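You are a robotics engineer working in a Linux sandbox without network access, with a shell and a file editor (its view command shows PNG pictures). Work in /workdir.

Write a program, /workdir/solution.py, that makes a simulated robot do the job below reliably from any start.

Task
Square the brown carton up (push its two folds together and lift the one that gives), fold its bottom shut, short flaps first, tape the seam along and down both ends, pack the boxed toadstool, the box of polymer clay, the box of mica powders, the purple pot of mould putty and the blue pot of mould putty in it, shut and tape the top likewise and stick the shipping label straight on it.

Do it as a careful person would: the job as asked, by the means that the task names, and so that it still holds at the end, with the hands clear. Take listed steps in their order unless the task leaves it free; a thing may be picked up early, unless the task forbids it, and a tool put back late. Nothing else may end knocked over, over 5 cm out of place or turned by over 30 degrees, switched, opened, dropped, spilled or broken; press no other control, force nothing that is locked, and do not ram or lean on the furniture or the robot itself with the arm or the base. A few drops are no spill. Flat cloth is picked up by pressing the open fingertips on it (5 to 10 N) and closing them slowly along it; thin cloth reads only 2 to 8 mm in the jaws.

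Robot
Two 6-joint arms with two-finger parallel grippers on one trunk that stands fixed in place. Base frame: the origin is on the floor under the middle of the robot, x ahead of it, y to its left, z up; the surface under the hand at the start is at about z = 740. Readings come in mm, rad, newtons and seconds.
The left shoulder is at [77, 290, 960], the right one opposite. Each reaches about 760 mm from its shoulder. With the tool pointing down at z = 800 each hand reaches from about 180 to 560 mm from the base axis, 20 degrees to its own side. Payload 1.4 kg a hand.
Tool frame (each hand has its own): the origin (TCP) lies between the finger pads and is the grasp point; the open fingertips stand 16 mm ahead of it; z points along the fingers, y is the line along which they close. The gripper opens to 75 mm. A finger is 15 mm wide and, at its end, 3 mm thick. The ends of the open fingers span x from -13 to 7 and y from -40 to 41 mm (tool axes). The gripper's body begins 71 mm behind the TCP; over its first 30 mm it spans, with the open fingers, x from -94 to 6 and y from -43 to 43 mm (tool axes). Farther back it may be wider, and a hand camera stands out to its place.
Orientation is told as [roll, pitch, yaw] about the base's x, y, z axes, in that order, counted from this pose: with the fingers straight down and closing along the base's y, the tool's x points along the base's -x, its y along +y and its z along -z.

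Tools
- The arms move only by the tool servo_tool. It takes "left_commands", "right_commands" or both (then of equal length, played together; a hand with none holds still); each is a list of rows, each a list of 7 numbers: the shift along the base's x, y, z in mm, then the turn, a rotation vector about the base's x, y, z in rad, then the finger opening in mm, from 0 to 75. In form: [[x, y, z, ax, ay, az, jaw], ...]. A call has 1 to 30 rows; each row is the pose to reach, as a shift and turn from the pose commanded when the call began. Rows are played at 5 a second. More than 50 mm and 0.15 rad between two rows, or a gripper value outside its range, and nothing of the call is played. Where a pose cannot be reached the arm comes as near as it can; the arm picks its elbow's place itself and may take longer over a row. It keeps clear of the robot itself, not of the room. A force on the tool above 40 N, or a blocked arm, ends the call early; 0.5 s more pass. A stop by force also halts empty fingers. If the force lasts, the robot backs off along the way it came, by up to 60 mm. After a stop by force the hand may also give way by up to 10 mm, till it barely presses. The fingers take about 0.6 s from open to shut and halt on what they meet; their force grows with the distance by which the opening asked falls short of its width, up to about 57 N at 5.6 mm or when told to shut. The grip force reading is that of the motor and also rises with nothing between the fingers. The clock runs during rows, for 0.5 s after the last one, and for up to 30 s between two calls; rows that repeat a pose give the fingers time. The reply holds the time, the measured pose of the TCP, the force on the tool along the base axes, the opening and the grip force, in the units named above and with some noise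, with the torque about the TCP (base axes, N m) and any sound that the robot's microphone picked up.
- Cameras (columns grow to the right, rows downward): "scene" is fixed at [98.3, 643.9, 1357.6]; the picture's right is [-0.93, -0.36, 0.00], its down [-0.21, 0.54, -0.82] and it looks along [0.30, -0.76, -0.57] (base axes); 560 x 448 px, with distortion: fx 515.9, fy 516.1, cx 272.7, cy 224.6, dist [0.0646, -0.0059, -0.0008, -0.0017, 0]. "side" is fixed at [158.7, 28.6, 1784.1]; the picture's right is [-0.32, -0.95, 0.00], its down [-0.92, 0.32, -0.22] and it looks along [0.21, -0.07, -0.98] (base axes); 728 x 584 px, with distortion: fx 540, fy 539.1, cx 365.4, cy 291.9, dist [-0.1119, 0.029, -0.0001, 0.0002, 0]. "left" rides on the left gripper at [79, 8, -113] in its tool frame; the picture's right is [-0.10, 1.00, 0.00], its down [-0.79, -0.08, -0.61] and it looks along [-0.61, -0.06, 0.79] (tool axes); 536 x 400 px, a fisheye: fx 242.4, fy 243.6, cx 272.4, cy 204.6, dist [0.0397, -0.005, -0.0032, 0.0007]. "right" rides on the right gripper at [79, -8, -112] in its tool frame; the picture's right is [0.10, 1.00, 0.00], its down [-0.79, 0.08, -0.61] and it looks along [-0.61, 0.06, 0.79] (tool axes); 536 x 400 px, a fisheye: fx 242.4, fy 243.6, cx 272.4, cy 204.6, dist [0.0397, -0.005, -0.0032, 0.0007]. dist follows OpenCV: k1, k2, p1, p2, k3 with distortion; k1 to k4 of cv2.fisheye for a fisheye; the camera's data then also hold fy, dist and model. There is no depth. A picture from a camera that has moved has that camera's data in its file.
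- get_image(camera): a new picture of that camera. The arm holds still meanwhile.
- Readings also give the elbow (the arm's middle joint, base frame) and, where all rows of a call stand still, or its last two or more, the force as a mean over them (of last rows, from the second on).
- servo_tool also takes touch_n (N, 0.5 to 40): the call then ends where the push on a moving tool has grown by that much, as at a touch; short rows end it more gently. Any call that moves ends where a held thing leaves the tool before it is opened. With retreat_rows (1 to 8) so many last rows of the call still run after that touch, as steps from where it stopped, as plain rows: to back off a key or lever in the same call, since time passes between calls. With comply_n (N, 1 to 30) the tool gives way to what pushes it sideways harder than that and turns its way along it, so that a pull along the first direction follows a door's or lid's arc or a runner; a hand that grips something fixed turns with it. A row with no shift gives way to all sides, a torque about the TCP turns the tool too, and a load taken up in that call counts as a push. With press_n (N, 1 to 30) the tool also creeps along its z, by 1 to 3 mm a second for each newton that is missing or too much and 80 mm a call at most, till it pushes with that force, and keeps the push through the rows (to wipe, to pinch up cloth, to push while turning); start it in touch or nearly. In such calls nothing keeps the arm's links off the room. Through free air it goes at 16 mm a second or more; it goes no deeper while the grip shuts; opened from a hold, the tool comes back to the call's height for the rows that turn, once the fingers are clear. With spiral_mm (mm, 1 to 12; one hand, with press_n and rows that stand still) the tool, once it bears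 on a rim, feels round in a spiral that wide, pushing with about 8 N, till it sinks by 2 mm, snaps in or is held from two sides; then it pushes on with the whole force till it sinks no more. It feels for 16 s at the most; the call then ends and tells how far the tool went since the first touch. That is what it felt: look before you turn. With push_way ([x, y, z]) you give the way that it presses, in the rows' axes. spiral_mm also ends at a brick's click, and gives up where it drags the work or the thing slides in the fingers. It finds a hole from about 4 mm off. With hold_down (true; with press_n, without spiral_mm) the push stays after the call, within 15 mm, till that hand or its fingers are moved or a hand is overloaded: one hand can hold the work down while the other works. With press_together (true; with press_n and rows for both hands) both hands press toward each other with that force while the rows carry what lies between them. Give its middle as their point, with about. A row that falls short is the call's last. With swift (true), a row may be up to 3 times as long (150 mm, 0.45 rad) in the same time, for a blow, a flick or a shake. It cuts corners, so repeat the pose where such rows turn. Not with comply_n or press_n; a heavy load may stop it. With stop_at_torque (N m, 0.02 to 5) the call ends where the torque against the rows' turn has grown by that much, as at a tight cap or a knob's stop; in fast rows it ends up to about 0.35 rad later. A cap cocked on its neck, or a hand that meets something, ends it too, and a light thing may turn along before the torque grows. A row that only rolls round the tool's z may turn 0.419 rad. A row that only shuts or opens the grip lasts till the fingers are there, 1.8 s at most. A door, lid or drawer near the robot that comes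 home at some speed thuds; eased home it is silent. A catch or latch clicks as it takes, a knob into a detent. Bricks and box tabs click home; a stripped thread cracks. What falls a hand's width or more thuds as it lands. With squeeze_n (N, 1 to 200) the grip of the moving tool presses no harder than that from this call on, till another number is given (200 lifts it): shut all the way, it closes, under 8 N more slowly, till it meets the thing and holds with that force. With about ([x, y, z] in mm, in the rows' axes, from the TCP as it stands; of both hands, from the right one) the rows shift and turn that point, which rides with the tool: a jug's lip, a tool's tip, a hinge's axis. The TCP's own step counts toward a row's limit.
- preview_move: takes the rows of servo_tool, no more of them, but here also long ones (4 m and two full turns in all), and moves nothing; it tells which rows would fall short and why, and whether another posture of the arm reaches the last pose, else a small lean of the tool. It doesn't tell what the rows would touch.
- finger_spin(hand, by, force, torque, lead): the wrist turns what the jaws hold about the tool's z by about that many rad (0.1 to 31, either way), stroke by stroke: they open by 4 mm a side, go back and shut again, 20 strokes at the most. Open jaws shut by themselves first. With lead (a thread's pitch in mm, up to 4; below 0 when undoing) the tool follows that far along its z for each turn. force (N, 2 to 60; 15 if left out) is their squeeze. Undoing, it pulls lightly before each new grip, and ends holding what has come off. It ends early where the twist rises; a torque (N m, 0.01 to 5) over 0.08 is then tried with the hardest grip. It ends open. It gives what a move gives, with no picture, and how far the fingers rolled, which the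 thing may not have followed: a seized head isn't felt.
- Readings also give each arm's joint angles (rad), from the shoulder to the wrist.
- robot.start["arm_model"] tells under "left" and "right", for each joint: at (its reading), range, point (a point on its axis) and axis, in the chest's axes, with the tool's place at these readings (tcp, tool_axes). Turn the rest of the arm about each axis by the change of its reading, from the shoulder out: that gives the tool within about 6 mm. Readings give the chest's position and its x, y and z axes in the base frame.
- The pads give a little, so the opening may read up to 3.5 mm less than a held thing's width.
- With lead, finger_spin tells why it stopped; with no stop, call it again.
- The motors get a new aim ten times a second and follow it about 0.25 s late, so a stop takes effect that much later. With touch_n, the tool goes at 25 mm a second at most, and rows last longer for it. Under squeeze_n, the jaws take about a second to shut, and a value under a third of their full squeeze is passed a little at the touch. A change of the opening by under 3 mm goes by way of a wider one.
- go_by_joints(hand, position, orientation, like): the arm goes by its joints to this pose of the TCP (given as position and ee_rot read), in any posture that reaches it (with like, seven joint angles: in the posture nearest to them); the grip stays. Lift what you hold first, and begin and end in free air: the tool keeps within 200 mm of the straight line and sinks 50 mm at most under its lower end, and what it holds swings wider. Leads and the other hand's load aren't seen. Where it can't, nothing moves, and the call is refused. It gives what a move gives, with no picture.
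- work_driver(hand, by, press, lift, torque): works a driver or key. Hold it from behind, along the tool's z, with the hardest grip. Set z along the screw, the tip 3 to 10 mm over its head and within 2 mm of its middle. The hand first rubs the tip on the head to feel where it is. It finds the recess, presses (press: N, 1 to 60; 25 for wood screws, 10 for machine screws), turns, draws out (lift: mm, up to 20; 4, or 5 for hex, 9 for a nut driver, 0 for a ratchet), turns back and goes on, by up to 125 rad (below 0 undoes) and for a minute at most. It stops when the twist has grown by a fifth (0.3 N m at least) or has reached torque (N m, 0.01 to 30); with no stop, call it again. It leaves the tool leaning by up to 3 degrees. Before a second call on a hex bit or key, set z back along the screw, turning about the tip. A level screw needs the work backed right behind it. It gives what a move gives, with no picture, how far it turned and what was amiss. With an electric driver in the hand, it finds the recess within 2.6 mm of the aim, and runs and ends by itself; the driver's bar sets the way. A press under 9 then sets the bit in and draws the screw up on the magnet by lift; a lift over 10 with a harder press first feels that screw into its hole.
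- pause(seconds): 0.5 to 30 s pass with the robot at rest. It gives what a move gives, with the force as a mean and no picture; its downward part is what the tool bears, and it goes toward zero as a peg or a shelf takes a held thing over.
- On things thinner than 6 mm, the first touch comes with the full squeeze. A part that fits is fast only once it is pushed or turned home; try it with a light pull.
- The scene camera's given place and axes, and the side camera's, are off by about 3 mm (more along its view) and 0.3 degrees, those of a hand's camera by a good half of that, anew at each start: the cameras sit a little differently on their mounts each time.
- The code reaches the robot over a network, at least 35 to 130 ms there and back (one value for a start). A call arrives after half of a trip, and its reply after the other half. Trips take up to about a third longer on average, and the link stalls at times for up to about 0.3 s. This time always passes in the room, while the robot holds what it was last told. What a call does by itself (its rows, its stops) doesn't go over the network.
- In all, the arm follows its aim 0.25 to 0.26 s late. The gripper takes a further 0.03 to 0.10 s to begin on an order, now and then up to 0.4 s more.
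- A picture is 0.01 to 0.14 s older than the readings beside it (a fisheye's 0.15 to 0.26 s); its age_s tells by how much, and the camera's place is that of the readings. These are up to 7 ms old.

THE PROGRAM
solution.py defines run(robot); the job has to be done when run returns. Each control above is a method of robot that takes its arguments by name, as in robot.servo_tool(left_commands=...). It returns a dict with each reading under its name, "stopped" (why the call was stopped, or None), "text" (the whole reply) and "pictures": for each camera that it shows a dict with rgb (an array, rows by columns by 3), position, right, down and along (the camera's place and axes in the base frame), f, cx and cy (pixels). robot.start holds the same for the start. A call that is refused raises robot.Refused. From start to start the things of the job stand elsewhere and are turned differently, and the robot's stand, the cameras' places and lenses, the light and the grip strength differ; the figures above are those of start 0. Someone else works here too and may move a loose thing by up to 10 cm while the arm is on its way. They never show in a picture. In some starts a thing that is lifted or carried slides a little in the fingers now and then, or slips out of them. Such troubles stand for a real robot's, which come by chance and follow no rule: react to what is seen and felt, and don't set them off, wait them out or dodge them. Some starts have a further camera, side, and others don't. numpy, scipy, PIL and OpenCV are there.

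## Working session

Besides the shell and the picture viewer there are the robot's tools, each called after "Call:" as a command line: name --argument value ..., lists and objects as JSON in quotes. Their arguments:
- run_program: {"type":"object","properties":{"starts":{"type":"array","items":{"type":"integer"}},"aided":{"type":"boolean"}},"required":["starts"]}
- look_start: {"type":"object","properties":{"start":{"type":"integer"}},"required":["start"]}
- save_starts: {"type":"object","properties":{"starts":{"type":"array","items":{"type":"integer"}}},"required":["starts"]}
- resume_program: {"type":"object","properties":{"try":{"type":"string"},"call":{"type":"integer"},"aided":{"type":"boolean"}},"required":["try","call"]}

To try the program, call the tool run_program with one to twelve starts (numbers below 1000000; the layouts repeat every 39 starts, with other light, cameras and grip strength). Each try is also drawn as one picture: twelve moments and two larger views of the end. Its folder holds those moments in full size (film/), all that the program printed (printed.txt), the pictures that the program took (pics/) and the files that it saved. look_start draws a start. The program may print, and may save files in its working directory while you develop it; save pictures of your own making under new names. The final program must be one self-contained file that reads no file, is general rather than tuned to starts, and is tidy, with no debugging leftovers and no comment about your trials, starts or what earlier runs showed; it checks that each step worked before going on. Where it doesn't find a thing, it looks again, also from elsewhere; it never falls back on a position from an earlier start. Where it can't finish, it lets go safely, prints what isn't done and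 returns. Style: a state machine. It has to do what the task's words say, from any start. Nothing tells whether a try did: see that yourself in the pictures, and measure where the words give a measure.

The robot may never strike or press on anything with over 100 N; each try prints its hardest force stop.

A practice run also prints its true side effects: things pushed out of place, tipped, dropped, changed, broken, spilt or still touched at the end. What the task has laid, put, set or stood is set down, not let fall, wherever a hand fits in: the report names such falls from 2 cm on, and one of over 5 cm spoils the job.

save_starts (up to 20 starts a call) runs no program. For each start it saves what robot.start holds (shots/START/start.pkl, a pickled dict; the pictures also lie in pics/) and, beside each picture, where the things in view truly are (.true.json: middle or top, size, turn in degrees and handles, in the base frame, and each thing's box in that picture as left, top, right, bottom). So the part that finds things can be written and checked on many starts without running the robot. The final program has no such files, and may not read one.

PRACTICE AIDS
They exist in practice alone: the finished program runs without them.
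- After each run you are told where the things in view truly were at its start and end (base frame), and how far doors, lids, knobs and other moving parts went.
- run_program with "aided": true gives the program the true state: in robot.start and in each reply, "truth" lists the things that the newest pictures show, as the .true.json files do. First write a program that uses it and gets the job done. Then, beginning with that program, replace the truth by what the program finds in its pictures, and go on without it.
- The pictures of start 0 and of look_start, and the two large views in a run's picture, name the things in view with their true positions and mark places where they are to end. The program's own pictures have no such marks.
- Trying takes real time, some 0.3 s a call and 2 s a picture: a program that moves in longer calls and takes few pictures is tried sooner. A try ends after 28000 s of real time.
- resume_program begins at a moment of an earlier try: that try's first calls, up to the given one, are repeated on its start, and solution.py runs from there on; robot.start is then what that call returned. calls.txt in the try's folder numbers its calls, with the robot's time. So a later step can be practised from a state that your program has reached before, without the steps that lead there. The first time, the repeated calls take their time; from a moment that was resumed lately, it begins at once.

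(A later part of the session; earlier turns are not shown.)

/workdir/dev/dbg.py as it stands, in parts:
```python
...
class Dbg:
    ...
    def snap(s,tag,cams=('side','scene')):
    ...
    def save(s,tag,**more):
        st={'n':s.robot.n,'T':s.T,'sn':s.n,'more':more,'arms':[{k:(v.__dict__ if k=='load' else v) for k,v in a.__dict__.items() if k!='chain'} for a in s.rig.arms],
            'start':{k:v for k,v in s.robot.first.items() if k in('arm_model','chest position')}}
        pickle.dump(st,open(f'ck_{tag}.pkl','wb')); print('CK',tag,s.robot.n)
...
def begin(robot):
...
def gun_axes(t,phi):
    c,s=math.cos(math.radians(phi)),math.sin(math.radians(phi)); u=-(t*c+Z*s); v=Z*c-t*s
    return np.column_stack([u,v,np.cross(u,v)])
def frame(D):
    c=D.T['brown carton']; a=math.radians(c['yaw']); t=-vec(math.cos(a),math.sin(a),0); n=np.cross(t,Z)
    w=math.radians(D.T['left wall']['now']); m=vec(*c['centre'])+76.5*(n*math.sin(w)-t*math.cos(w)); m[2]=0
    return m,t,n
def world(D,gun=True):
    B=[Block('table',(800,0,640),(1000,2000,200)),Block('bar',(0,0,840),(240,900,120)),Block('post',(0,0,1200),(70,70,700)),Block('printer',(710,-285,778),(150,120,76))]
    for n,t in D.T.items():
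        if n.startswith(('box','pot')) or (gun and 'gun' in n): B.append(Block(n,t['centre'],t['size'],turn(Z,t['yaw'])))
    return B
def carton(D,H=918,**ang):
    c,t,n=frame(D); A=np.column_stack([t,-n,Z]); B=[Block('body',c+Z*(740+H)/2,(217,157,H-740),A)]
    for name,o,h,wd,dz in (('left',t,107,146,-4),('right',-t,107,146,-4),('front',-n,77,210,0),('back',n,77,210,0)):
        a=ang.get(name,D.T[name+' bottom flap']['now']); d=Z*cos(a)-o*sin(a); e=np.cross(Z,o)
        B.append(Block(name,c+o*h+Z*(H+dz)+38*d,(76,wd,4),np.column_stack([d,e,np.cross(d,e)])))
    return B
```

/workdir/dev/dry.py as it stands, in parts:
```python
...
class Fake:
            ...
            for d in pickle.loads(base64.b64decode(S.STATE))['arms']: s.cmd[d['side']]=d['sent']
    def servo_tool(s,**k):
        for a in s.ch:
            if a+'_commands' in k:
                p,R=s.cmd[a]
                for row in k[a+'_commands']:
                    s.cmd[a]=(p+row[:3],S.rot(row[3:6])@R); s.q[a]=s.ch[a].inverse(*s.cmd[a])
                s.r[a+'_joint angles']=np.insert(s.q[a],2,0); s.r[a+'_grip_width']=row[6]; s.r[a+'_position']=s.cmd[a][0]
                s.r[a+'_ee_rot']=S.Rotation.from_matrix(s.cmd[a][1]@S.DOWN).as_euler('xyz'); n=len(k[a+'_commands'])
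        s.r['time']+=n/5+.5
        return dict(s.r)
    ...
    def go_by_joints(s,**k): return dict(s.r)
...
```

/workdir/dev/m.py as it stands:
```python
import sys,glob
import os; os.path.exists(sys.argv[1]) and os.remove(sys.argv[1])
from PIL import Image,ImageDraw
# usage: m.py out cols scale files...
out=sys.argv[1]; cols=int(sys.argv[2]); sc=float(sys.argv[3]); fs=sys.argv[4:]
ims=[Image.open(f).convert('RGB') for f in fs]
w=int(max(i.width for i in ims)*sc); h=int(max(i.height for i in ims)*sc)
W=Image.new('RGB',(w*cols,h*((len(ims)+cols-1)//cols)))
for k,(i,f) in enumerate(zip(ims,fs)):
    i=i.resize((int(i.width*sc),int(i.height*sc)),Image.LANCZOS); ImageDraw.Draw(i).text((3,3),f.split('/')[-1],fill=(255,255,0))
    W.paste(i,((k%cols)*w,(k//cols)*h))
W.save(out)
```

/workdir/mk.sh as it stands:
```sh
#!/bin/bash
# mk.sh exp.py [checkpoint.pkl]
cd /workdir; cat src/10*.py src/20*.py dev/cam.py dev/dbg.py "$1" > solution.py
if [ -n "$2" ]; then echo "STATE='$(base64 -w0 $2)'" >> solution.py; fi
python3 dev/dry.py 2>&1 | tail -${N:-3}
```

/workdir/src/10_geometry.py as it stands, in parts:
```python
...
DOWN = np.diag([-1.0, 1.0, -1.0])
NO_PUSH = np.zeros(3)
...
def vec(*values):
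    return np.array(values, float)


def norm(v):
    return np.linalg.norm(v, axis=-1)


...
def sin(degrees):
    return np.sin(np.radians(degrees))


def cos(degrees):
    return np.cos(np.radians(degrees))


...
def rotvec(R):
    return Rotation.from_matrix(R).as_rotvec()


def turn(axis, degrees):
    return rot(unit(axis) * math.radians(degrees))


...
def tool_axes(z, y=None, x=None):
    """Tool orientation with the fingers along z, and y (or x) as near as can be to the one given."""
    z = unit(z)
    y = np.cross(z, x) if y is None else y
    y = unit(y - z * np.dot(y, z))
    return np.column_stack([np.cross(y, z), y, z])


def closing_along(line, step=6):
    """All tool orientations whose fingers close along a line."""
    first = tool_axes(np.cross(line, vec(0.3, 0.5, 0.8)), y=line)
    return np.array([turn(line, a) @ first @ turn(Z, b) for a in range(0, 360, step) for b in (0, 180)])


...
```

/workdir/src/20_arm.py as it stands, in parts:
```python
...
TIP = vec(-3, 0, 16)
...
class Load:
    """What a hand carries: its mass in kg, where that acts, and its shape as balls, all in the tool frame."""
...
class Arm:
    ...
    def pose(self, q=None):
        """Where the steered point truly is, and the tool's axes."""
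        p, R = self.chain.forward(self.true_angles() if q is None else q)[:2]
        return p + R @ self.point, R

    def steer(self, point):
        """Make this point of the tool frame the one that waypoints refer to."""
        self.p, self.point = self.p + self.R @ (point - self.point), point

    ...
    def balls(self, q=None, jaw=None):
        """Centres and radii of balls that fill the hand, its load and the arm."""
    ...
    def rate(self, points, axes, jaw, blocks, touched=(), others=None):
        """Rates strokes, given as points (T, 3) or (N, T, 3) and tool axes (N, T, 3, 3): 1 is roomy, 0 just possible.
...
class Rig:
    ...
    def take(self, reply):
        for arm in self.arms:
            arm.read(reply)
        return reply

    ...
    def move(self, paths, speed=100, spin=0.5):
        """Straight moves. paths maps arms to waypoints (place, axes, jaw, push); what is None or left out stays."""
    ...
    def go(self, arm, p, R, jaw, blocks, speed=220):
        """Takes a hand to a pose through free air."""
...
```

Call:
resume_program --try "026_start1" --call 119 --aided true

```text
start 1: the program crashed; ended at 217 s after 44 calls; force stops 0; side effects: pk carton back bottom is still touched; pk carton front bottom is still touched; picture: runs/027_start1/film.png
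truly, at the start (base frame, mm): brown carton middle [505.0, 35.0, 742.0], turned -90.0 degrees; boxed toadstool middle [611.0, 346.0, 761.0], turned 155.0 degrees; brown carton inside top [460.0, 35.0, 818.0], turned -90.0 degrees; box of polymer clay middle [553.0, 222.0, 757.0], turned -32.0 degrees; box of mica powders middle [638.0, 186.0, 756.0], turned -100.0 degrees; pot of mould putty middle [460.0, 227.0, 761.0], turned 107.0 degrees; pot of mould putty middle [417.0, 336.0, 761.0], turned 16.0 degrees; shipping label middle [675.0, -285.0, 815.0], turned -90.0 degrees; brown carton left bottom flap middle [420.0, 65.0, 748.0], turned to 0.0 degrees (shut 90.0, open 0.0); red tape gun middle [469.0, -378.0, 769.0], turned 6.0 degrees; brown carton front bottom flap middle [416.0, 35.0, 742.0], turned to 0.0 degrees (shut 90.0, open 0.0); brown carton left wall middle [505.0, 65.0, 748.0], turned to 2.0 degrees (shut 90.0, open 0.0); brown carton left top flap middle [590.0, 65.0, 748.0], turned to 0.0 degrees (shut 90.0, open 0.0); brown carton right bottom flap middle [420.0, -145.0, 744.0], turned to -0.0 degrees (shut 90.0, open 0.0); brown carton front top flap middle [594.0, 35.0, 742.0], turned to 0.0 degrees (shut 90.0, open 0.0); brown carton back bottom flap middle [416.0, -115.0, 751.0], turned to 0.0 degrees (shut 90.0, open 0.0)
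truly, at the end (base frame, mm): brown carton middle [371.0, -23.0, 866.0], turned -48.0 degrees; boxed toadstool middle [611.0, 346.0, 761.0], turned 155.0 degrees; brown carton inside top [428.0, 29.0, 911.0], turned -48.0 degrees; box of polymer clay middle [553.0, 222.0, 757.0], turned -32.0 degrees; box of mica powders middle [644.0, 212.0, 756.0], turned -105.0 degrees; pot of mould putty middle [460.0, 227.0, 761.0], turned 107.0 degrees; pot of mould putty middle [417.0, 336.0, 761.0], turned 16.0 degrees; shipping label middle [675.0, -285.0, 815.0], turned -90.0 degrees; brown carton left bottom flap middle [382.0, 77.0, 914.0], turned to 89.1 degrees (shut 90.0, open 0.0); brown carton front bottom flap middle [398.0, 2.0, 928.0], turned to 73.3 degrees (shut 90.0, open 0.0); brown carton left wall middle [357.0, 106.0, 866.0], turned to 88.3 degrees (shut 90.0, open 0.0); brown carton back bottom flap middle [460.0, 53.0, 926.0], turned to 76.4 degrees (shut 90.0, open 0.0); brown carton right bottom flap middle [476.0, -23.0, 914.0], turned to 89.2 degrees (shut 90.0, open 0.0); brown carton back wall middle [487.0, 77.0, 866.0], turned to 91.7 degrees (shut 90.0, open 0.0); brown carton left top flap middle [357.0, 105.0, 781.0], turned to 0.8 degrees (shut 90.0, open 0.0); brown carton right wall middle [501.0, -52.0, 866.0], turned to 88.3 degrees (shut 90.0, open 0.0)
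truly, parts that move: brown carton left bottom flap turns from 90 (shut) to 0 (open) degrees: 0 at the start, 0 to 102.4 on the way, 89.1 at the end; brown carton front bottom flap turns from 90 (shut) to 0 (open) degrees: 0 at the start, 0 to 90.3 on the way, 73.3 at the end; brown carton left wall turns from 90 (shut) to 0 (open) degrees: 2 at the start, 2 to 88.4 on the way, 88.3 at the end; brown carton left top flap turns from 90 (shut) to 0 (open) degrees: 0 at the start, 0 to 0.8 on the way, 0.8 at the end; brown carton right bottom flap turns from 90 (shut) to 0 (open) degrees: -0 at the start, -0 to 100 on the way, 89.2 at the end; brown carton front top flap turns from 90 (shut) to 0 (open) degrees: 0 at the start, -0.2 to 1.1 on the way, -0.1 at the end; brown carton back bottom flap turns from 90 (shut) to 0 (open) degrees: 0 at the start, 0 to 90.3 on the way, 76.4 at the end; brown carton back wall turns from 90 (shut) to 0 (open) degrees: 92.4 at the start, 91.6 to 92.6 on the way, 91.7 at the end
0 1 1] w0
g-80 bbf=60 fbf=16 lbf=87 lw=88 rbf=89 ([367, -25, 867], -48.0, 90) l d[-4 -6 -1] F[5 4 5] w2 r d[ 9  7 -2] F[-10  -9  -5] w0
g-60 bbf=60 fbf=26 lbf=87 lw=88 rbf=89 ([368, -25, 867], -48.0, 90) l d[-5 -5 -2] F[5 3 3] w2 r d[ 3  1 -2] F[-9 -9 -2] w0
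g-35 bbf=61 fbf=44 lbf=88 lw=88 rbf=89 ([368, -25, 867], -48.0, 90) l d[-4 -5 -2] F[1 2 5] w2 r d[-2 -4 -5] F[-14 -13  -4] w0
g-22 bbf=61 fbf=65 lbf=89 lw=88 rbf=89 ([369, -25, 867], -47.0, 90) l d[-4 -5 -3] F[2 3 6] w2 r d[-1 -4 -4] F[ 1 -1  6] w0
g-20 bbf=61 fbf=86 lbf=90 lw=88 rbf=89 ([369, -25, 867], -48.0, 90) l d[-4 -4 -3] F[2 0 4] w2 r d[ 2 -1 -9] F[7 7 8] w0
g-20 bbf=61 fbf=90 lbf=90 lw=88 rbf=90 ([369, -25, 866], -48.0, 90) l d[-1 -2 -2] F[ 1 -1  5] w2 r d[ 2 -1  0] F[-2 -3  9] w0
let bbf=34 fbf=90 lbf=90 lw=88 rbf=90 ([370, -24, 866], -48.0, 90) l d[-1 -2  1] F[ 5 -4 -2] w21 r d[ 3  0 -1] F[ 3  4 14] w0
CK both 146
1.072675778572565 [ 0.6 -0.6 -0.5] [-0.3  0.4 -0.9]
h25 bbf=34 fbf=90 lbf=90 lw=88 rbf=90 ([370, -24, 866], -48.0, 90) l d[ 0  0 -2] F[1 0 2] w46 r d[ 3  0 -1] F[ 4  3 14] w0
h45 bbf=57 fbf=90 lbf=90 lw=88 rbf=90 ([370, -24, 866], -48.0, 90) l d[-7 -2 -8] F[5 1 2] w46 r d[ 3  0 -1] F[ 1  0 14] w0
h60 bbf=90 fbf=90 lbf=90 lw=88 rbf=90 ([371, -23, 866], -48.0, 90) l d[-26  -4 -25] F[3 0 6] w46 r d[ 4  1 -1] F[-5 -6 10] w0
h75 bbf=90 fbf=90 lbf=90 lw=88 rbf=90 ([372, -23, 866], -48.0, 90) l d[-14  -4 -12] F[1 0 9] w46 r d[5 2 0] F[-4 -4 10] w0
h90 bbf=90 fbf=90 lbf=90 lw=88 rbf=90 ([371, -23, 866], -48.0, 90) l d[ 0 -3  1] F[ 0  0 11] w46 r d[ 4  1 -1] F[ 3  3 14] w0
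NOTE 217.2 stopped in row 9 (left hand): the arm was blocked (hand on something outside); the commanded pose is now the measured one []
Traceback (most recent call last):
  File "solution.py", line 558, in run
    rig.move({L:[(None,None,None,-17*Z)],R:[(None,None,None,NO_PUSH),(R.p+40*Z-50*n,)]}); D.snap('shut'); D.save('shut')
    ~~~~~~~~^^^^^^^^^^^^^^^^^^^^^^^^^^^^^^^^^^^^^^^^^^^^^^^^^^^^^^^^^^^^^^^^^^^^^^^^^^^^
  File "solution.py", line 374, in move
    self.play(rows)
    ~~~~~~~~~^^^^^^
  File "solution.py", line 416, in play
    raise Trouble(reply["stopped"])
<run_path>.Trouble: stopped in row 9 (left hand): the arm was blocked (hand on something outside); the commanded pose is now the measured one
```

```bash
cd /workdir && ls pics runs/00[3-9]* runs/01[0-3]* | grep -v -E "film|calls|printed|solution" | tr '\n' ' '
```

```text
pics: a.png b.png  runs/003_start1: log.pkl pics  runs/003_start11: log.pkl pics  runs/004_start1: pics s01_down_left.png s01_down_right.png s01_down_scene.png s01_down_side.png s02_push_scene.png s02_push_side.png s03_a30_scene.png s03_a30_side.png s04_a90_scene.png s04_a90_side.png s05_rel_scene.png s05_rel_side.png s06_rel10_scene.png s06_rel10_side.png  runs/005_start1: pics s01_push5_side.png s02_push15_side.png s03_push20_side.png s04_push25_side.png s05_push30_side.png s06_push35_side.png s07_a30_scene.png s07_a30_side.png s08_a90_scene.png s08_a90_side.png s09_rel_scene.png s09_rel_side.png s10_rel10_scene.png s10_rel10_side.png  runs/006_start1: pics s01_p_side.png s02_lift_right.png s02_lift_side.png s03_push15_side.png s04_push20_side.png s05_push25_side.png s06_push30_side.png s07_push34_side.png s08_a30_scene.png s08_a30_side.png s09_a90_scene.png s09_a90_side.png s10_rel_scene.png s10_rel_side.png s11_rel10_scene.png s11_rel10_side.png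  runs/007_start1: pics s01_p_side.png s02_lift_left.png s02_lift_right.png s02_lift_side.png s03_push15_side.png s04_a30_scene.png s04_a30_side.png s05_a90_scene.png s05_a90_side.png s06_rel_scene.png s06_rel_side.png s07_rel10_scene.png s07_rel10_side.png  runs/008_start1: log.pkl pics  runs/009_start1: log.pkl pics  runs/010_start1: pics s00_regrasp_right.png s00_regrasp_side.png s01_above_left.png s01_above_right.png s01_above_side.png s02_down_right.png s02_down_side.png s03_pull_right.png s03_pull_side.png s04_pull_right.png s04_pull_side.png s05_lift_right.png s05_lift_side.png s06_down_right.png s06_down_side.png s07_tilt100_right.png s07_tilt100_side.png s08_tilt120_right.png s08_tilt120_side.png s09_tilt130_right.png s09_tilt130_side.png s10_tilt138_right.png s10_tilt138_side.png s11_up_right.png s11_up_scene.png s11_up_side.png  runs/011_start1: ck_above.pkl pics s00_above_left.png s00_above_scene.png s01_down_left.png s01_down_scene.png s02_pull_left.png s02_pull_scene.png s03_lift_left.png s03_lift_scene.png s04_down_scene.png s05_pull_scene.png s06_lift_scene.png  runs/012_start1: pics s00_down_left.png s00_down_scene.png s01_rock_left.png s01_rock_scene.png s02_pull_left.png s02_pull_scene.png s03_lift_left.png s03_lift_scene.png s04_down_scene.png s05_rock_scene.png s06_pull_scene.png s07_lift_scene.png  runs/013_start1: pics s00_push15_side.png s01_a95_scene.png 
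```

```bash
cd /workdir && python3 dev/m.py pics/a.png 3 1.1 runs/011_start1/s00_above_left.png runs/012_start1/s00_down_left.png runs/012_start1/s01_rock_left.png runs/011_start1/s00_above_scene.png runs/012_start1/s05_rock_scene.png start0/pics/000_right.png
```

```text
(no output)
```

View /workdir/pics/a.png

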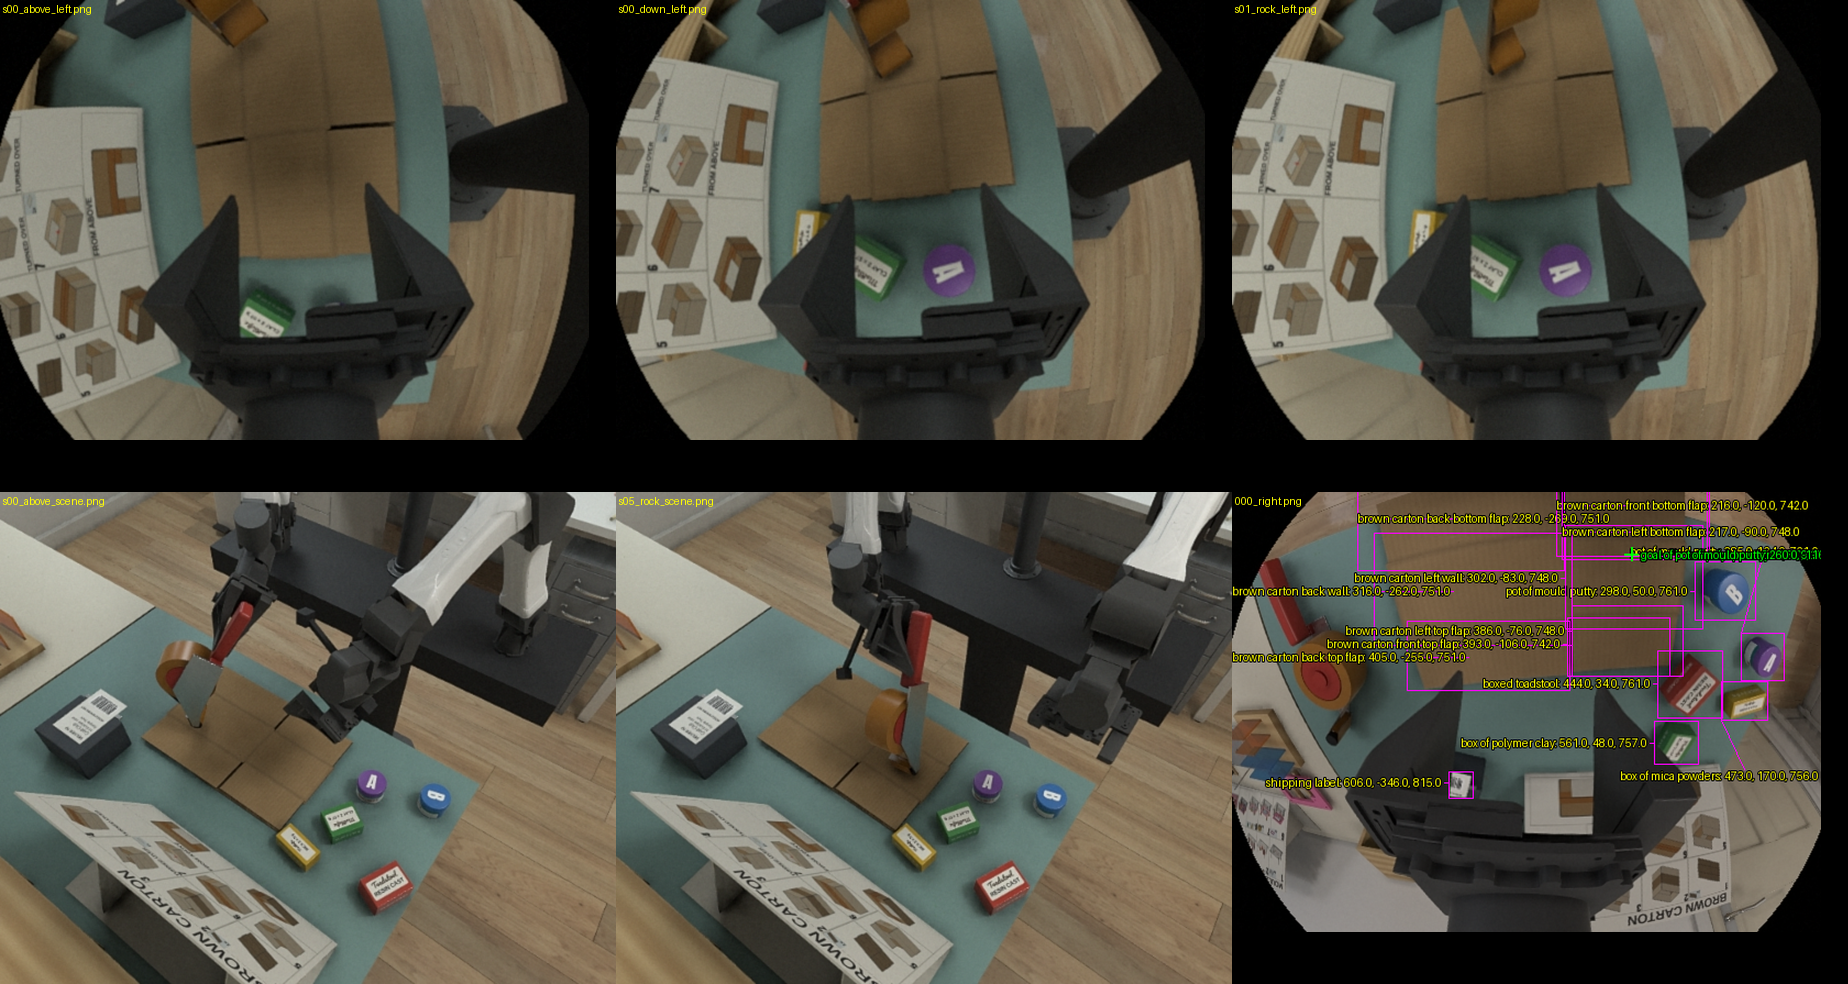

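```bash
cd /workdir && ls runs/008_start1/pics runs/009_start1/pics | grep png | tr '\n' ' '; python3 dev/m.py pics/a.png 4 0.9 $(ls runs/009_start1/pics/*right.png | tail -8)
```

```text
000_left.png 000_right.png 000_scene.png 000_side.png 004_right.png 006_right.png 008_right.png 014_right.png 018_right.png 022_right.png 030_left.png 031_side.png 034_left.png 038_left.png 040_left.png 041_side.png 042_scene.png 043_right.png 000_left.png 000_right.png 000_scene.png 000_side.png 002_right.png 006_right.png 008_right.png 010_right.png 014_right.png 017_right.png 021_right.png 027_left.png 028_side.png 031_left.png 034_left.png 035_side.png 036_scene.png 037_right.png 
```

View /workdir/pics/a.png

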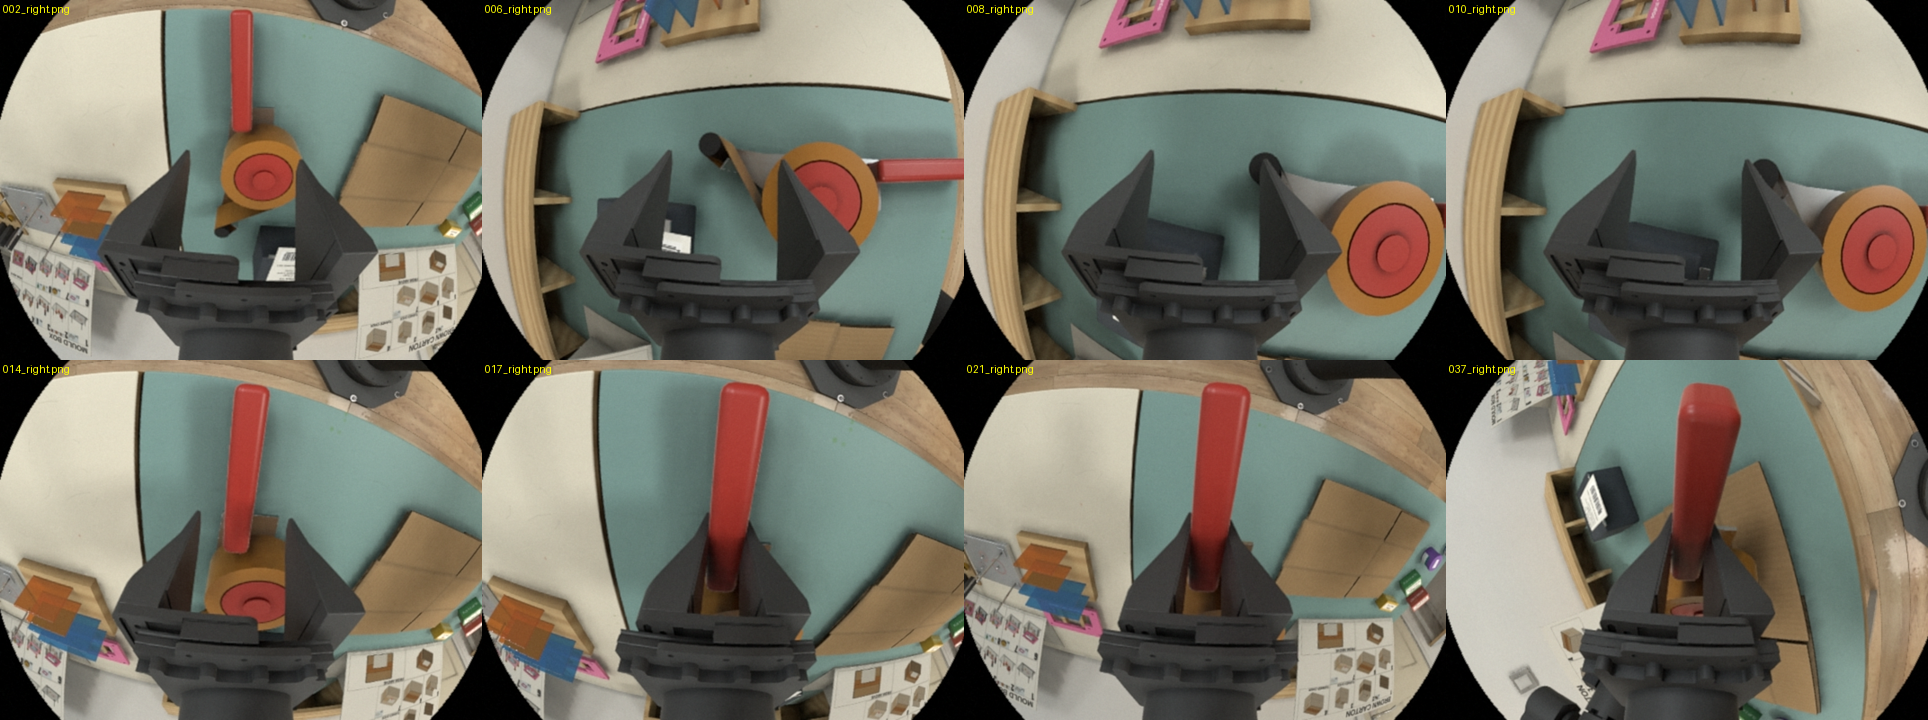

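```bash
cd /workdir && python3 -c "
import cv2,numpy as np
a=cv2.imread('runs/009_start1/pics/006_right.png')[125:245,215:335]; b=cv2.imread('runs/022_start1/s34_go_side.png')[440:560,500:620]; c=cv2.imread('runs/012_start1/s00_down_left.png')[0:120,190:310]
cv2.imwrite('pics/a.png',np.hstack([cv2.resize(cv2.convertScaleAbs(x,alpha=1.4),None,fx=5,fy=5,interpolation=cv2.INTER_CUBIC) for x in (a,b,c)]))"
```

```text
(no output)
```

View /workdir/pics/a.png

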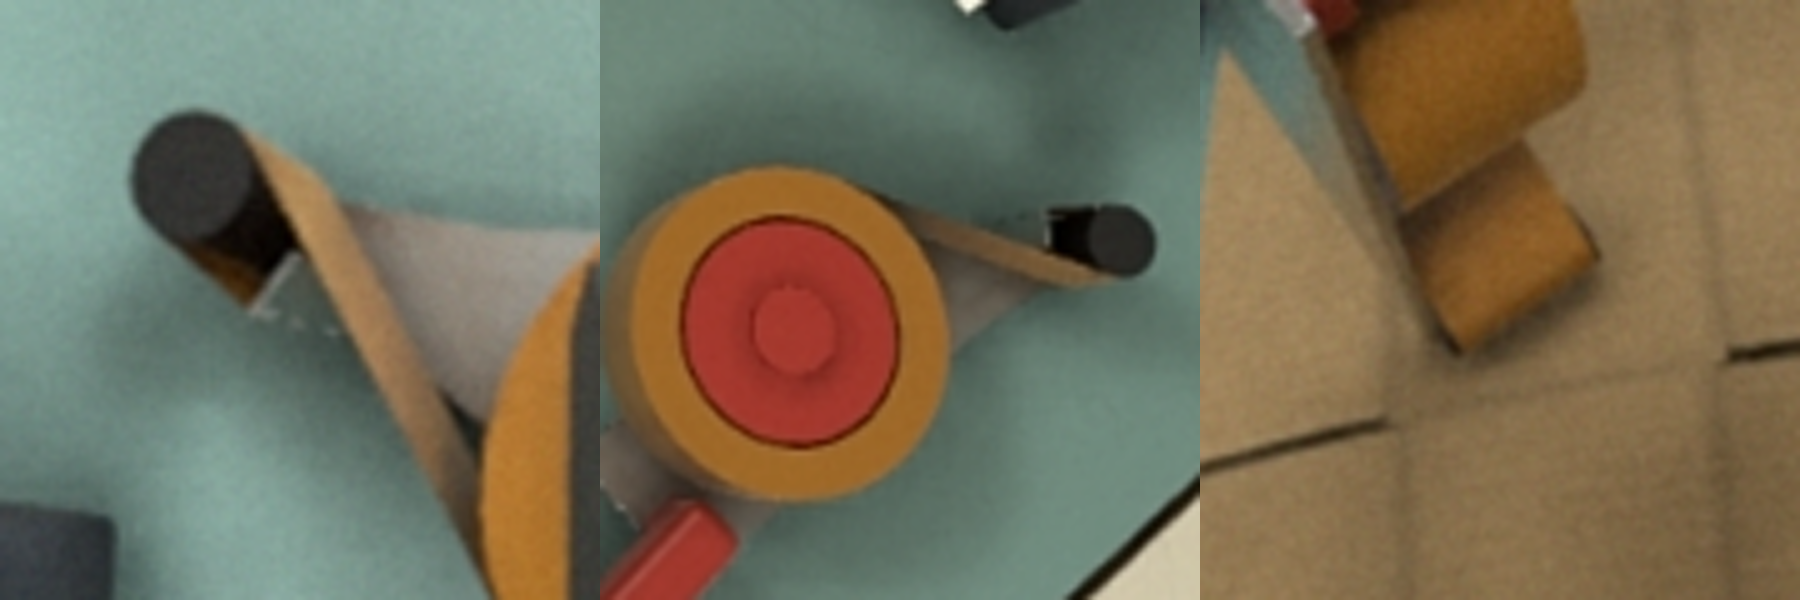

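```bash
cd /workdir && cat > dev/e21.py <<'EOF'
def run(robot):
    robot,rig,L,R,D=begin(robot)
    c,t,n=frame(D); W=world(D); H=918
    def at(a,ang,f=3,s=0,r=66):
        return (c+s*t+a.sign*n*(77-r*sin(ang)+6*cos(ang))+Z*(H+r*cos(ang)+4*sin(ang)),None,None,-f*(Z*sin(ang)+a.sign*n*cos(ang))*np.clip(ang/45,0,1))
    L.steer(TIP); G=(25,45,60,75,90); P=np.array([at(L,g,s=65,r=66-g/8)[0]-24*n for g in G]); K=closing_along(n)
    sc=L.rate(P,K[:,None],45,W,carton(D)[:1],R.balls())-K[:,2,2]; k=sc.argmax(); print(sc[k],K[k][:,2],K[k][:,0])
    rig.go(L,P[0]+25*Z,K[k],45,W+carton(D))
    rig.move({L:[(p,None,None,at(L,g,(g-25)/10)[3]) for p,g in zip(P,G)]},speed=50)
    rig.move({L:[(None,None,None,-12*Z)],R:[(None,None,None,NO_PUSH),(R.p+40*Z-50*n,)]}); D.snap('shut',('side','scene','left')); D.save('shut')
    G=turn(Z,6); hub=vec(469,-378,769)+G@vec(37,9,0); Rg=turn(Y,-10)@DOWN
    g=vec(-89,-27,-14); h=hub+G@g; C=carton(D); W=world(D,False)
    rig.go(R,h+70*Z,G@Rg,60,W+C)
    rig.move({R:[(h,)]},speed=60)
    rig.move({R:[(None,None,0)]*4})
    R.load=Load(.35,TIP+Rg.T@vec(70,15,14))
    G=turn(Z,62); hub=hub-30*X; h=hub+G@g
    rig.move({R:[(R.p+20*Z,),(h+20*Z,G@Rg),(h,)]},speed=50); R.load=Load()
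    Rg=turn(Y,-15)@turn(Z,180)@DOWN
    rig.move({R:[(None,None,70)]*4+[(h+90*Z,),(h+90*Z,turn(Z,-30)@DOWN),(h+70*Z,G@Rg),(h+40*Z,)]})
    rig.move({R:[(h,)]},speed=40)
    rig.move({R:[(None,None,0)]*4})
    R.load=Load(.45,TIP+Rg.T@vec(70,15,14),[np.r_[TIP+Rg.T@vec(*b[:3]),b[3]] for b in ((194,-33,13,27),(89,27,14,58),(-90,0,0,20))])
    R.steer(TIP+Rg.T@vec(194,-33,13))
    rig.move({R:[(R.p+100*Z,)]},speed=80)
    rig.go(R,c-150*t+(H-40)*Z,gun_axes(t,88)@Rg,0,W+C,speed=150); D.snap('near',('side','scene','left','right')); D.save('near',Rg=Rg)
    A=('side','scene','left')
    rig.move({R:[(c-120*t+(H-40)*Z,),(None,None,None,5*t),(),()],L:[(),(None,None,None,-12*Z-4*t)]},speed=30); D.snap('wall',A)
    rig.move({R:[(c-120*t+H*Z,)]},speed=30); D.snap('edge',A)
    rig.move({R:[(c-116*t+(H+10)*Z,None,None,3*t-3*Z),(c-105*t+(H+13)*Z,gun_axes(t,80)@Rg,None,-5*Z+2*t),(c-50*t+(H+13)*Z,)],L:[(None,None,None,-12*Z-2*t)]},speed=30); D.snap('top',A); D.save('top',Rg=Rg)
EOF
N=8 ./mk.sh dev/e21.py runs/027_start1/ck_both.pkl
```

```text
1.5313722387149622 [ 0.6 -0.6 -0.5] [-0.3  0.4 -0.9]
CK shut 149
CK near 163
CK top 166
time 57.39999999999998 cpu 0.831496000289917
```

Call:
resume_program --try "027_start1" --call 146 --aided true

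```text
start 1: the program crashed; ended at 214 s after 3 calls; force stops 0; side effects: pk carton back bottom is still touched; pk carton front bottom is still touched; picture: runs/028_start1/film.png
truly, at the start (base frame, mm): brown carton middle [505.0, 35.0, 742.0], turned -90.0 degrees; boxed toadstool middle [611.0, 346.0, 761.0], turned 155.0 degrees; brown carton inside top [460.0, 35.0, 818.0], turned -90.0 degrees; box of polymer clay middle [553.0, 222.0, 757.0], turned -32.0 degrees; box of mica powders middle [638.0, 186.0, 756.0], turned -100.0 degrees; pot of mould putty middle [460.0, 227.0, 761.0], turned 107.0 degrees; pot of mould putty middle [417.0, 336.0, 761.0], turned 16.0 degrees; shipping label middle [675.0, -285.0, 815.0], turned -90.0 degrees; brown carton left bottom flap middle [420.0, 65.0, 748.0], turned to 0.0 degrees (shut 90.0, open 0.0); red tape gun middle [469.0, -378.0, 769.0], turned 6.0 degrees; brown carton front bottom flap middle [416.0, 35.0, 742.0], turned to 0.0 degrees (shut 90.0, open 0.0); brown carton left wall middle [505.0, 65.0, 748.0], turned to 2.0 degrees (shut 90.0, open 0.0); brown carton left top flap middle [590.0, 65.0, 748.0], turned to 0.0 degrees (shut 90.0, open 0.0); brown carton right bottom flap middle [420.0, -145.0, 744.0], turned to -0.0 degrees (shut 90.0, open 0.0); brown carton front top flap middle [594.0, 35.0, 742.0], turned to 0.0 degrees (shut 90.0, open 0.0); brown carton back bottom flap middle [416.0, -115.0, 751.0], turned to 0.0 degrees (shut 90.0, open 0.0)
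truly, at the end (base frame, mm): brown carton middle [369.0, -25.0, 866.0], turned -48.0 degrees; boxed toadstool middle [611.0, 346.0, 761.0], turned 155.0 degrees; brown carton inside top [426.0, 27.0, 911.0], turned -48.0 degrees; box of polymer clay middle [553.0, 222.0, 757.0], turned -32.0 degrees; box of mica powders middle [644.0, 212.0, 756.0], turned -105.0 degrees; pot of mould putty middle [460.0, 227.0, 761.0], turned 107.0 degrees; pot of mould putty middle [417.0, 336.0, 761.0], turned 16.0 degrees; shipping label middle [675.0, -285.0, 815.0], turned -90.0 degrees; brown carton left bottom flap middle [380.0, 75.0, 914.0], turned to 89.1 degrees (shut 90.0, open 0.0); brown carton front bottom flap middle [396.0, 0.0, 928.0], turned to 73.6 degrees (shut 90.0, open 0.0); brown carton back bottom flap middle [458.0, 51.0, 929.0], turned to 71.8 degrees (shut 90.0, open 0.0); brown carton left wall middle [355.0, 104.0, 866.0], turned to 88.3 degrees (shut 90.0, open 0.0); brown carton right bottom flap middle [474.0, -25.0, 914.0], turned to 89.0 degrees (shut 90.0, open 0.0); brown carton back wall middle [485.0, 76.0, 866.0], turned to 91.7 degrees (shut 90.0, open 0.0); brown carton left top flap middle [355.0, 104.0, 781.0], turned to 0.8 degrees (shut 90.0, open 0.0); brown carton right wall middle [499.0, -54.0, 866.0], turned to 88.3 degrees (shut 90.0, open 0.0)
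truly, parts that move: brown carton left bottom flap turns from 90 (shut) to 0 (open) degrees: 0 at the start, 0 to 90 on the way, 89.1 at the end; brown carton front bottom flap turns from 90 (shut) to 0 (open) degrees: 0 at the start, 0 to 90.3 on the way, 73.6 at the end; brown carton left wall turns from 90 (shut) to 0 (open) degrees: 2 at the start, 2 to 88.4 on the way, 88.3 at the end; brown carton left top flap turns from 90 (shut) to 0 (open) degrees: 0 at the start, 0 to 0.8 on the way, 0.8 at the end; brown carton right bottom flap turns from 90 (shut) to 0 (open) degrees: -0 at the start, -0 to 90 on the way, 89 at the end; brown carton front top flap turns from 90 (shut) to 0 (open) degrees: 0 at the start, -0.2 to 1 on the way, 0.7 at the end; brown carton back bottom flap turns from 90 (shut) to 0 (open) degrees: 0 at the start, 0 to 89.4 on the way, 71.8 at the end; brown carton back wall turns from 90 (shut) to 0 (open) degrees: 92.4 at the start, 91.6 to 92.4 on the way, 91.7 at the end
1.5308948281109787 [ 0.6 -0.6 -0.5] [-0.3  0.4 -0.9]
NOTE 213.8 stopped in row 9 (left hand): the arm was blocked (hand on something outside); the commanded pose is now the measured one []
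Traceback (most recent call last):
  File "solution.py", line 549, in run
    rig.move({L:[(None,None,None,-12*Z)],R:[(None,None,None,NO_PUSH),(R.p+40*Z-50*n,)]}); D.snap('shut',('side','scene','left')); D.save('shut')
    ~~~~~~~~^^^^^^^^^^^^^^^^^^^^^^^^^^^^^^^^^^^^^^^^^^^^^^^^^^^^^^^^^^^^^^^^^^^^^^^^^^^^
  File "solution.py", line 374, in move
    self.play(rows)
    ~~~~~~~~~^^^^^^
  File "solution.py", line 416, in play
    raise Trouble(reply["stopped"])
<run_path>.Trouble: stopped in row 9 (left hand): the arm was blocked (hand on something outside); the commanded pose is now the measured one
```

```bash
cd /workdir && cat > dev/e22.py <<'EOF'
def note(*a): pass
def run(robot):
    robot,rig,L,R,D=begin(robot)
    def lag(a): return '%.0f/%.2f'%(norm(a.sent[0]-a.read_pose[0]),norm(rotvec(a.sent[1]@a.read_pose[1].T)))
    def err(a): return (a.pose()[0]-a.p).round(1),np.round(rotvec(a.pose()[1]@a.R.T)*1000)
    p=vec(430,-60,754)
    def test(name,K,calls):
        rig.move({L:[(p+30*Z,K,0,NO_PUSH),(p,)]},speed=80); out=[]
        try:
            for path in calls:
                rig.move({L:path},speed=50); out.append('%.0f:%s'%(norm(L.push),lag(L)))
        except Trouble as e:
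            out.append(str(e)[:18])
            rig.move({L:[(p+90*Z,K,0,NO_PUSH)]}); out.append(err(L))
            r=rig.take(robot.go_by_joints(hand='left',position=L.sent[0].tolist(),orientation=Rotation.from_matrix(L.sent[1]@DOWN).as_euler('xyz').tolist())); 
            rig.move({L:[(p+20*Z,),(p+90*Z,)]}); out.append(err(L))
        print(name,*out)
        rig.move({L:[(p+30*Z,K,0,NO_PUSH)]})
    K=tool_axes(vec(.6,-.6,-.5),x=-Z); V=tool_axes(vec(.1,-.1,-1),x=-Z)
    F=lambda f:(None,None,None,-f*Z)
    test('steps',K,[[F(f),(),(),(),()] for f in range(4,25,2)])
    test('steps1',K,[[F(f)] for f in range(4,25,2)])
    test('ramp9',K,[[F(9),(),(),(),()]])
    test('ramp16',K,[[F(16)]])
    test('slide16',K,[[F(16),(p+40*Y,),(p,),(p+40*Y,),(p,),F(4)]])
    test('dwell20',K,[[F(20)]+[()]*15+[F(4)]])
    test('vert',V,[[F(f),(),(),(),()] for f in range(4,25,4)])
    rig.move({L:[(p+30*Z,K,0,NO_PUSH),(p,),F(5)]},speed=80)
    r=rig.take(robot.servo_tool(left_commands=[[0]*7]*10,press_n=14,push_way=[0,0,-1],hold_down=True)); print(r['text'].replace('\n',' | ')[-250:],L.force,err(L))
    rig.move({R:[(R.p+20*Z,)]}); print(L.force)
EOF
sed -i 's/def servo_tool(s,\*\*k):/def servo_tool(s,**k):/' dev/dry.py; N=4 ./mk.sh dev/e22.py
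```

```text
vert 4:0/0.00 8:0/0.00 12:0/0.00 16:0/0.00 20:0/0.00 24:0/0.00
time [-0.5  0.6  0.5] (array([-22.5,  20.3, -40.6]), array([ 93., 112.,  -1.]))
[-0.5  0.6  0.5]
time 81.40000000000002 cpu 0.2929971218109131
```

Call:
run_program --starts '[1]' --aided true

```text
start 1: the program ran to its end; ended at 89 s after 49 calls; force stops 0; side effects: pk carton back bottom is still touched; picture: runs/029_start1/film.png
truly, at the start (base frame, mm): brown carton middle [505.0, 35.0, 742.0], turned -90.0 degrees; boxed toadstool middle [611.0, 346.0, 761.0], turned 155.0 degrees; brown carton inside top [460.0, 35.0, 818.0], turned -90.0 degrees; box of polymer clay middle [553.0, 222.0, 757.0], turned -32.0 degrees; box of mica powders middle [638.0, 186.0, 756.0], turned -100.0 degrees; pot of mould putty middle [460.0, 227.0, 761.0], turned 107.0 degrees; pot of mould putty middle [417.0, 336.0, 761.0], turned 16.0 degrees; shipping label middle [675.0, -285.0, 815.0], turned -90.0 degrees; brown carton left bottom flap middle [420.0, 65.0, 748.0], turned to 0.0 degrees (shut 90.0, open 0.0); red tape gun middle [469.0, -378.0, 769.0], turned 6.0 degrees; brown carton front bottom flap middle [416.0, 35.0, 742.0], turned to 0.0 degrees (shut 90.0, open 0.0); brown carton left wall middle [505.0, 65.0, 748.0], turned to 2.0 degrees (shut 90.0, open 0.0); brown carton left top flap middle [590.0, 65.0, 748.0], turned to 0.0 degrees (shut 90.0, open 0.0); brown carton right bottom flap middle [420.0, -145.0, 744.0], turned to -0.0 degrees (shut 90.0, open 0.0); brown carton front top flap middle [594.0, 35.0, 742.0], turned to 0.0 degrees (shut 90.0, open 0.0); brown carton back bottom flap middle [416.0, -115.0, 751.0], turned to 0.0 degrees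 (shut 90.0, open 0.0)
truly, at the end (base frame, mm): brown carton middle [505.0, 35.0, 742.0], turned -90.0 degrees; boxed toadstool middle [611.0, 346.0, 761.0], turned 155.0 degrees; brown carton inside top [461.0, 35.0, 818.0], turned -90.0 degrees; box of polymer clay middle [553.0, 222.0, 757.0], turned -32.0 degrees; box of mica powders middle [638.0, 186.0, 756.0], turned -100.0 degrees; pot of mould putty middle [460.0, 227.0, 761.0], turned 107.0 degrees; pot of mould putty middle [417.0, 336.0, 761.0], turned 16.0 degrees; shipping label middle [675.0, -285.0, 815.0], turned -90.0 degrees; brown carton back bottom flap middle [416.0, -115.0, 750.0], turned to 0.5 degrees (shut 90.0, open 0.0); brown carton front bottom flap middle [416.0, 35.0, 742.0], turned to 0.1 degrees (shut 90.0, open 0.0); brown carton right bottom flap middle [420.0, -145.0, 744.0], turned to -0.1 degrees (shut 90.0, open 0.0); brown carton back wall middle [505.0, -115.0, 751.0], turned to 178.0 degrees (shut 90.0, open 0.0); brown carton left bottom flap middle [420.0, 65.0, 748.0], turned to 0.0 degrees (shut 90.0, open 0.0); brown carton left wall middle [505.0, 65.0, 748.0], turned to 2.0 degrees (shut 90.0, open 0.0); brown carton back top flap middle [594.0, -115.0, 751.0], turned to 0.0 degrees (shut 90.0, open 0.0); brown carton front top flap middle [594.0, 35.0, 742.0], turned to 0.0 degrees (shut 90.0, open 0.0)
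truly, parts that move: brown carton left bottom flap turns from 90 (shut) to 0 (open) degrees: 0 at the start, 0 to 0 on the way, 0 at the end; brown carton front bottom flap turns from 90 (shut) to 0 (open) degrees: 0 at the start, 0 to 0.1 on the way, 0.1 at the end; brown carton left wall turns from 90 (shut) to 0 (open) degrees: 2 at the start, 2 to 2 on the way, 2 at the end; brown carton left top flap turns from 90 (shut) to 0 (open) degrees: 0 at the start, 0 to 0 on the way, 0 at the end; brown carton right bottom flap turns from 90 (shut) to 0 (open) degrees: -0 at the start, -0.1 to -0 on the way, -0.1 at the end; brown carton front top flap turns from 90 (shut) to 0 (open) degrees: 0 at the start, 0 to 0 on the way, 0 at the end; brown carton back bottom flap turns from 90 (shut) to 0 (open) degrees: 0 at the start, 0 to 0.6 on the way, 0.5 at the end; brown carton back wall turns from 90 (shut) to 0 (open) degrees: 178 at the start, 178 to 178 on the way, 178 at the end
steps 4:42/0.12 6:62/0.18 8:81/0.24 10:100/0.30 12:119/0.36 14:138/0.41 stopped in row 5 ( (array([-6.2,  2.6, -9.3]), array([ 25.,  20., -15.])) (array([-1.3, -0.9, -1.1]), array([  2.,  -2., -12.]))
steps1 4:43/0.12 6:63/0.18 8:83/0.24 10:102/0.30 stopped in row 1 ( (array([-4.6,  2. , -7.5]), array([16., 17., -1.])) (array([ 0.4,  0.7, -2.6]), array([2., 4., 4.]))
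ramp9 9:92/0.27
ramp16 stopped in row 6 ( (array([ -3.2,   5.6, -10.5]), array([34., 23., -2.])) (array([ 0.8, -0.5, -2.4]), array([ 3., -3., -4.]))
slide16 4:45/0.13
dwell20 4:43/0.12
vert 4:23/0.05 8:41/0.08 12:58/0.12 16:76/0.16 20:92/0.19 24:108/0.22
1, -0.391] | right_elbow: [103.1, -318.3, 1223.0] | left joints allow a turn about the tool's z of: [2.094, -2.094] | chest position: [-0.3, 0.0, 959.9] | chest axes: [[1.0, 0.0, 0.0003], [0.0, 1.0, -0.0001], [-0.0003, 0.0001, 1.0]] | stops so far: 3 [-7.   5.3 17.9] (array([ 0.6, -3. ,  3.9]), array([-7.,  0., -5.]))
[-7.1  5.7 18.5]
```

```bash
cd /workdir && sed -i 's/-12\*Z/-9.5*Z/g' dev/e21.py && N=8 ./mk.sh dev/e21.py runs/027_start1/ck_both.pkl
```

```text
1.5313722387149622 [ 0.6 -0.6 -0.5] [-0.3  0.4 -0.9]
CK shut 149
CK near 163
CK top 166
time 57.39999999999998 cpu 0.9050736427307129
```

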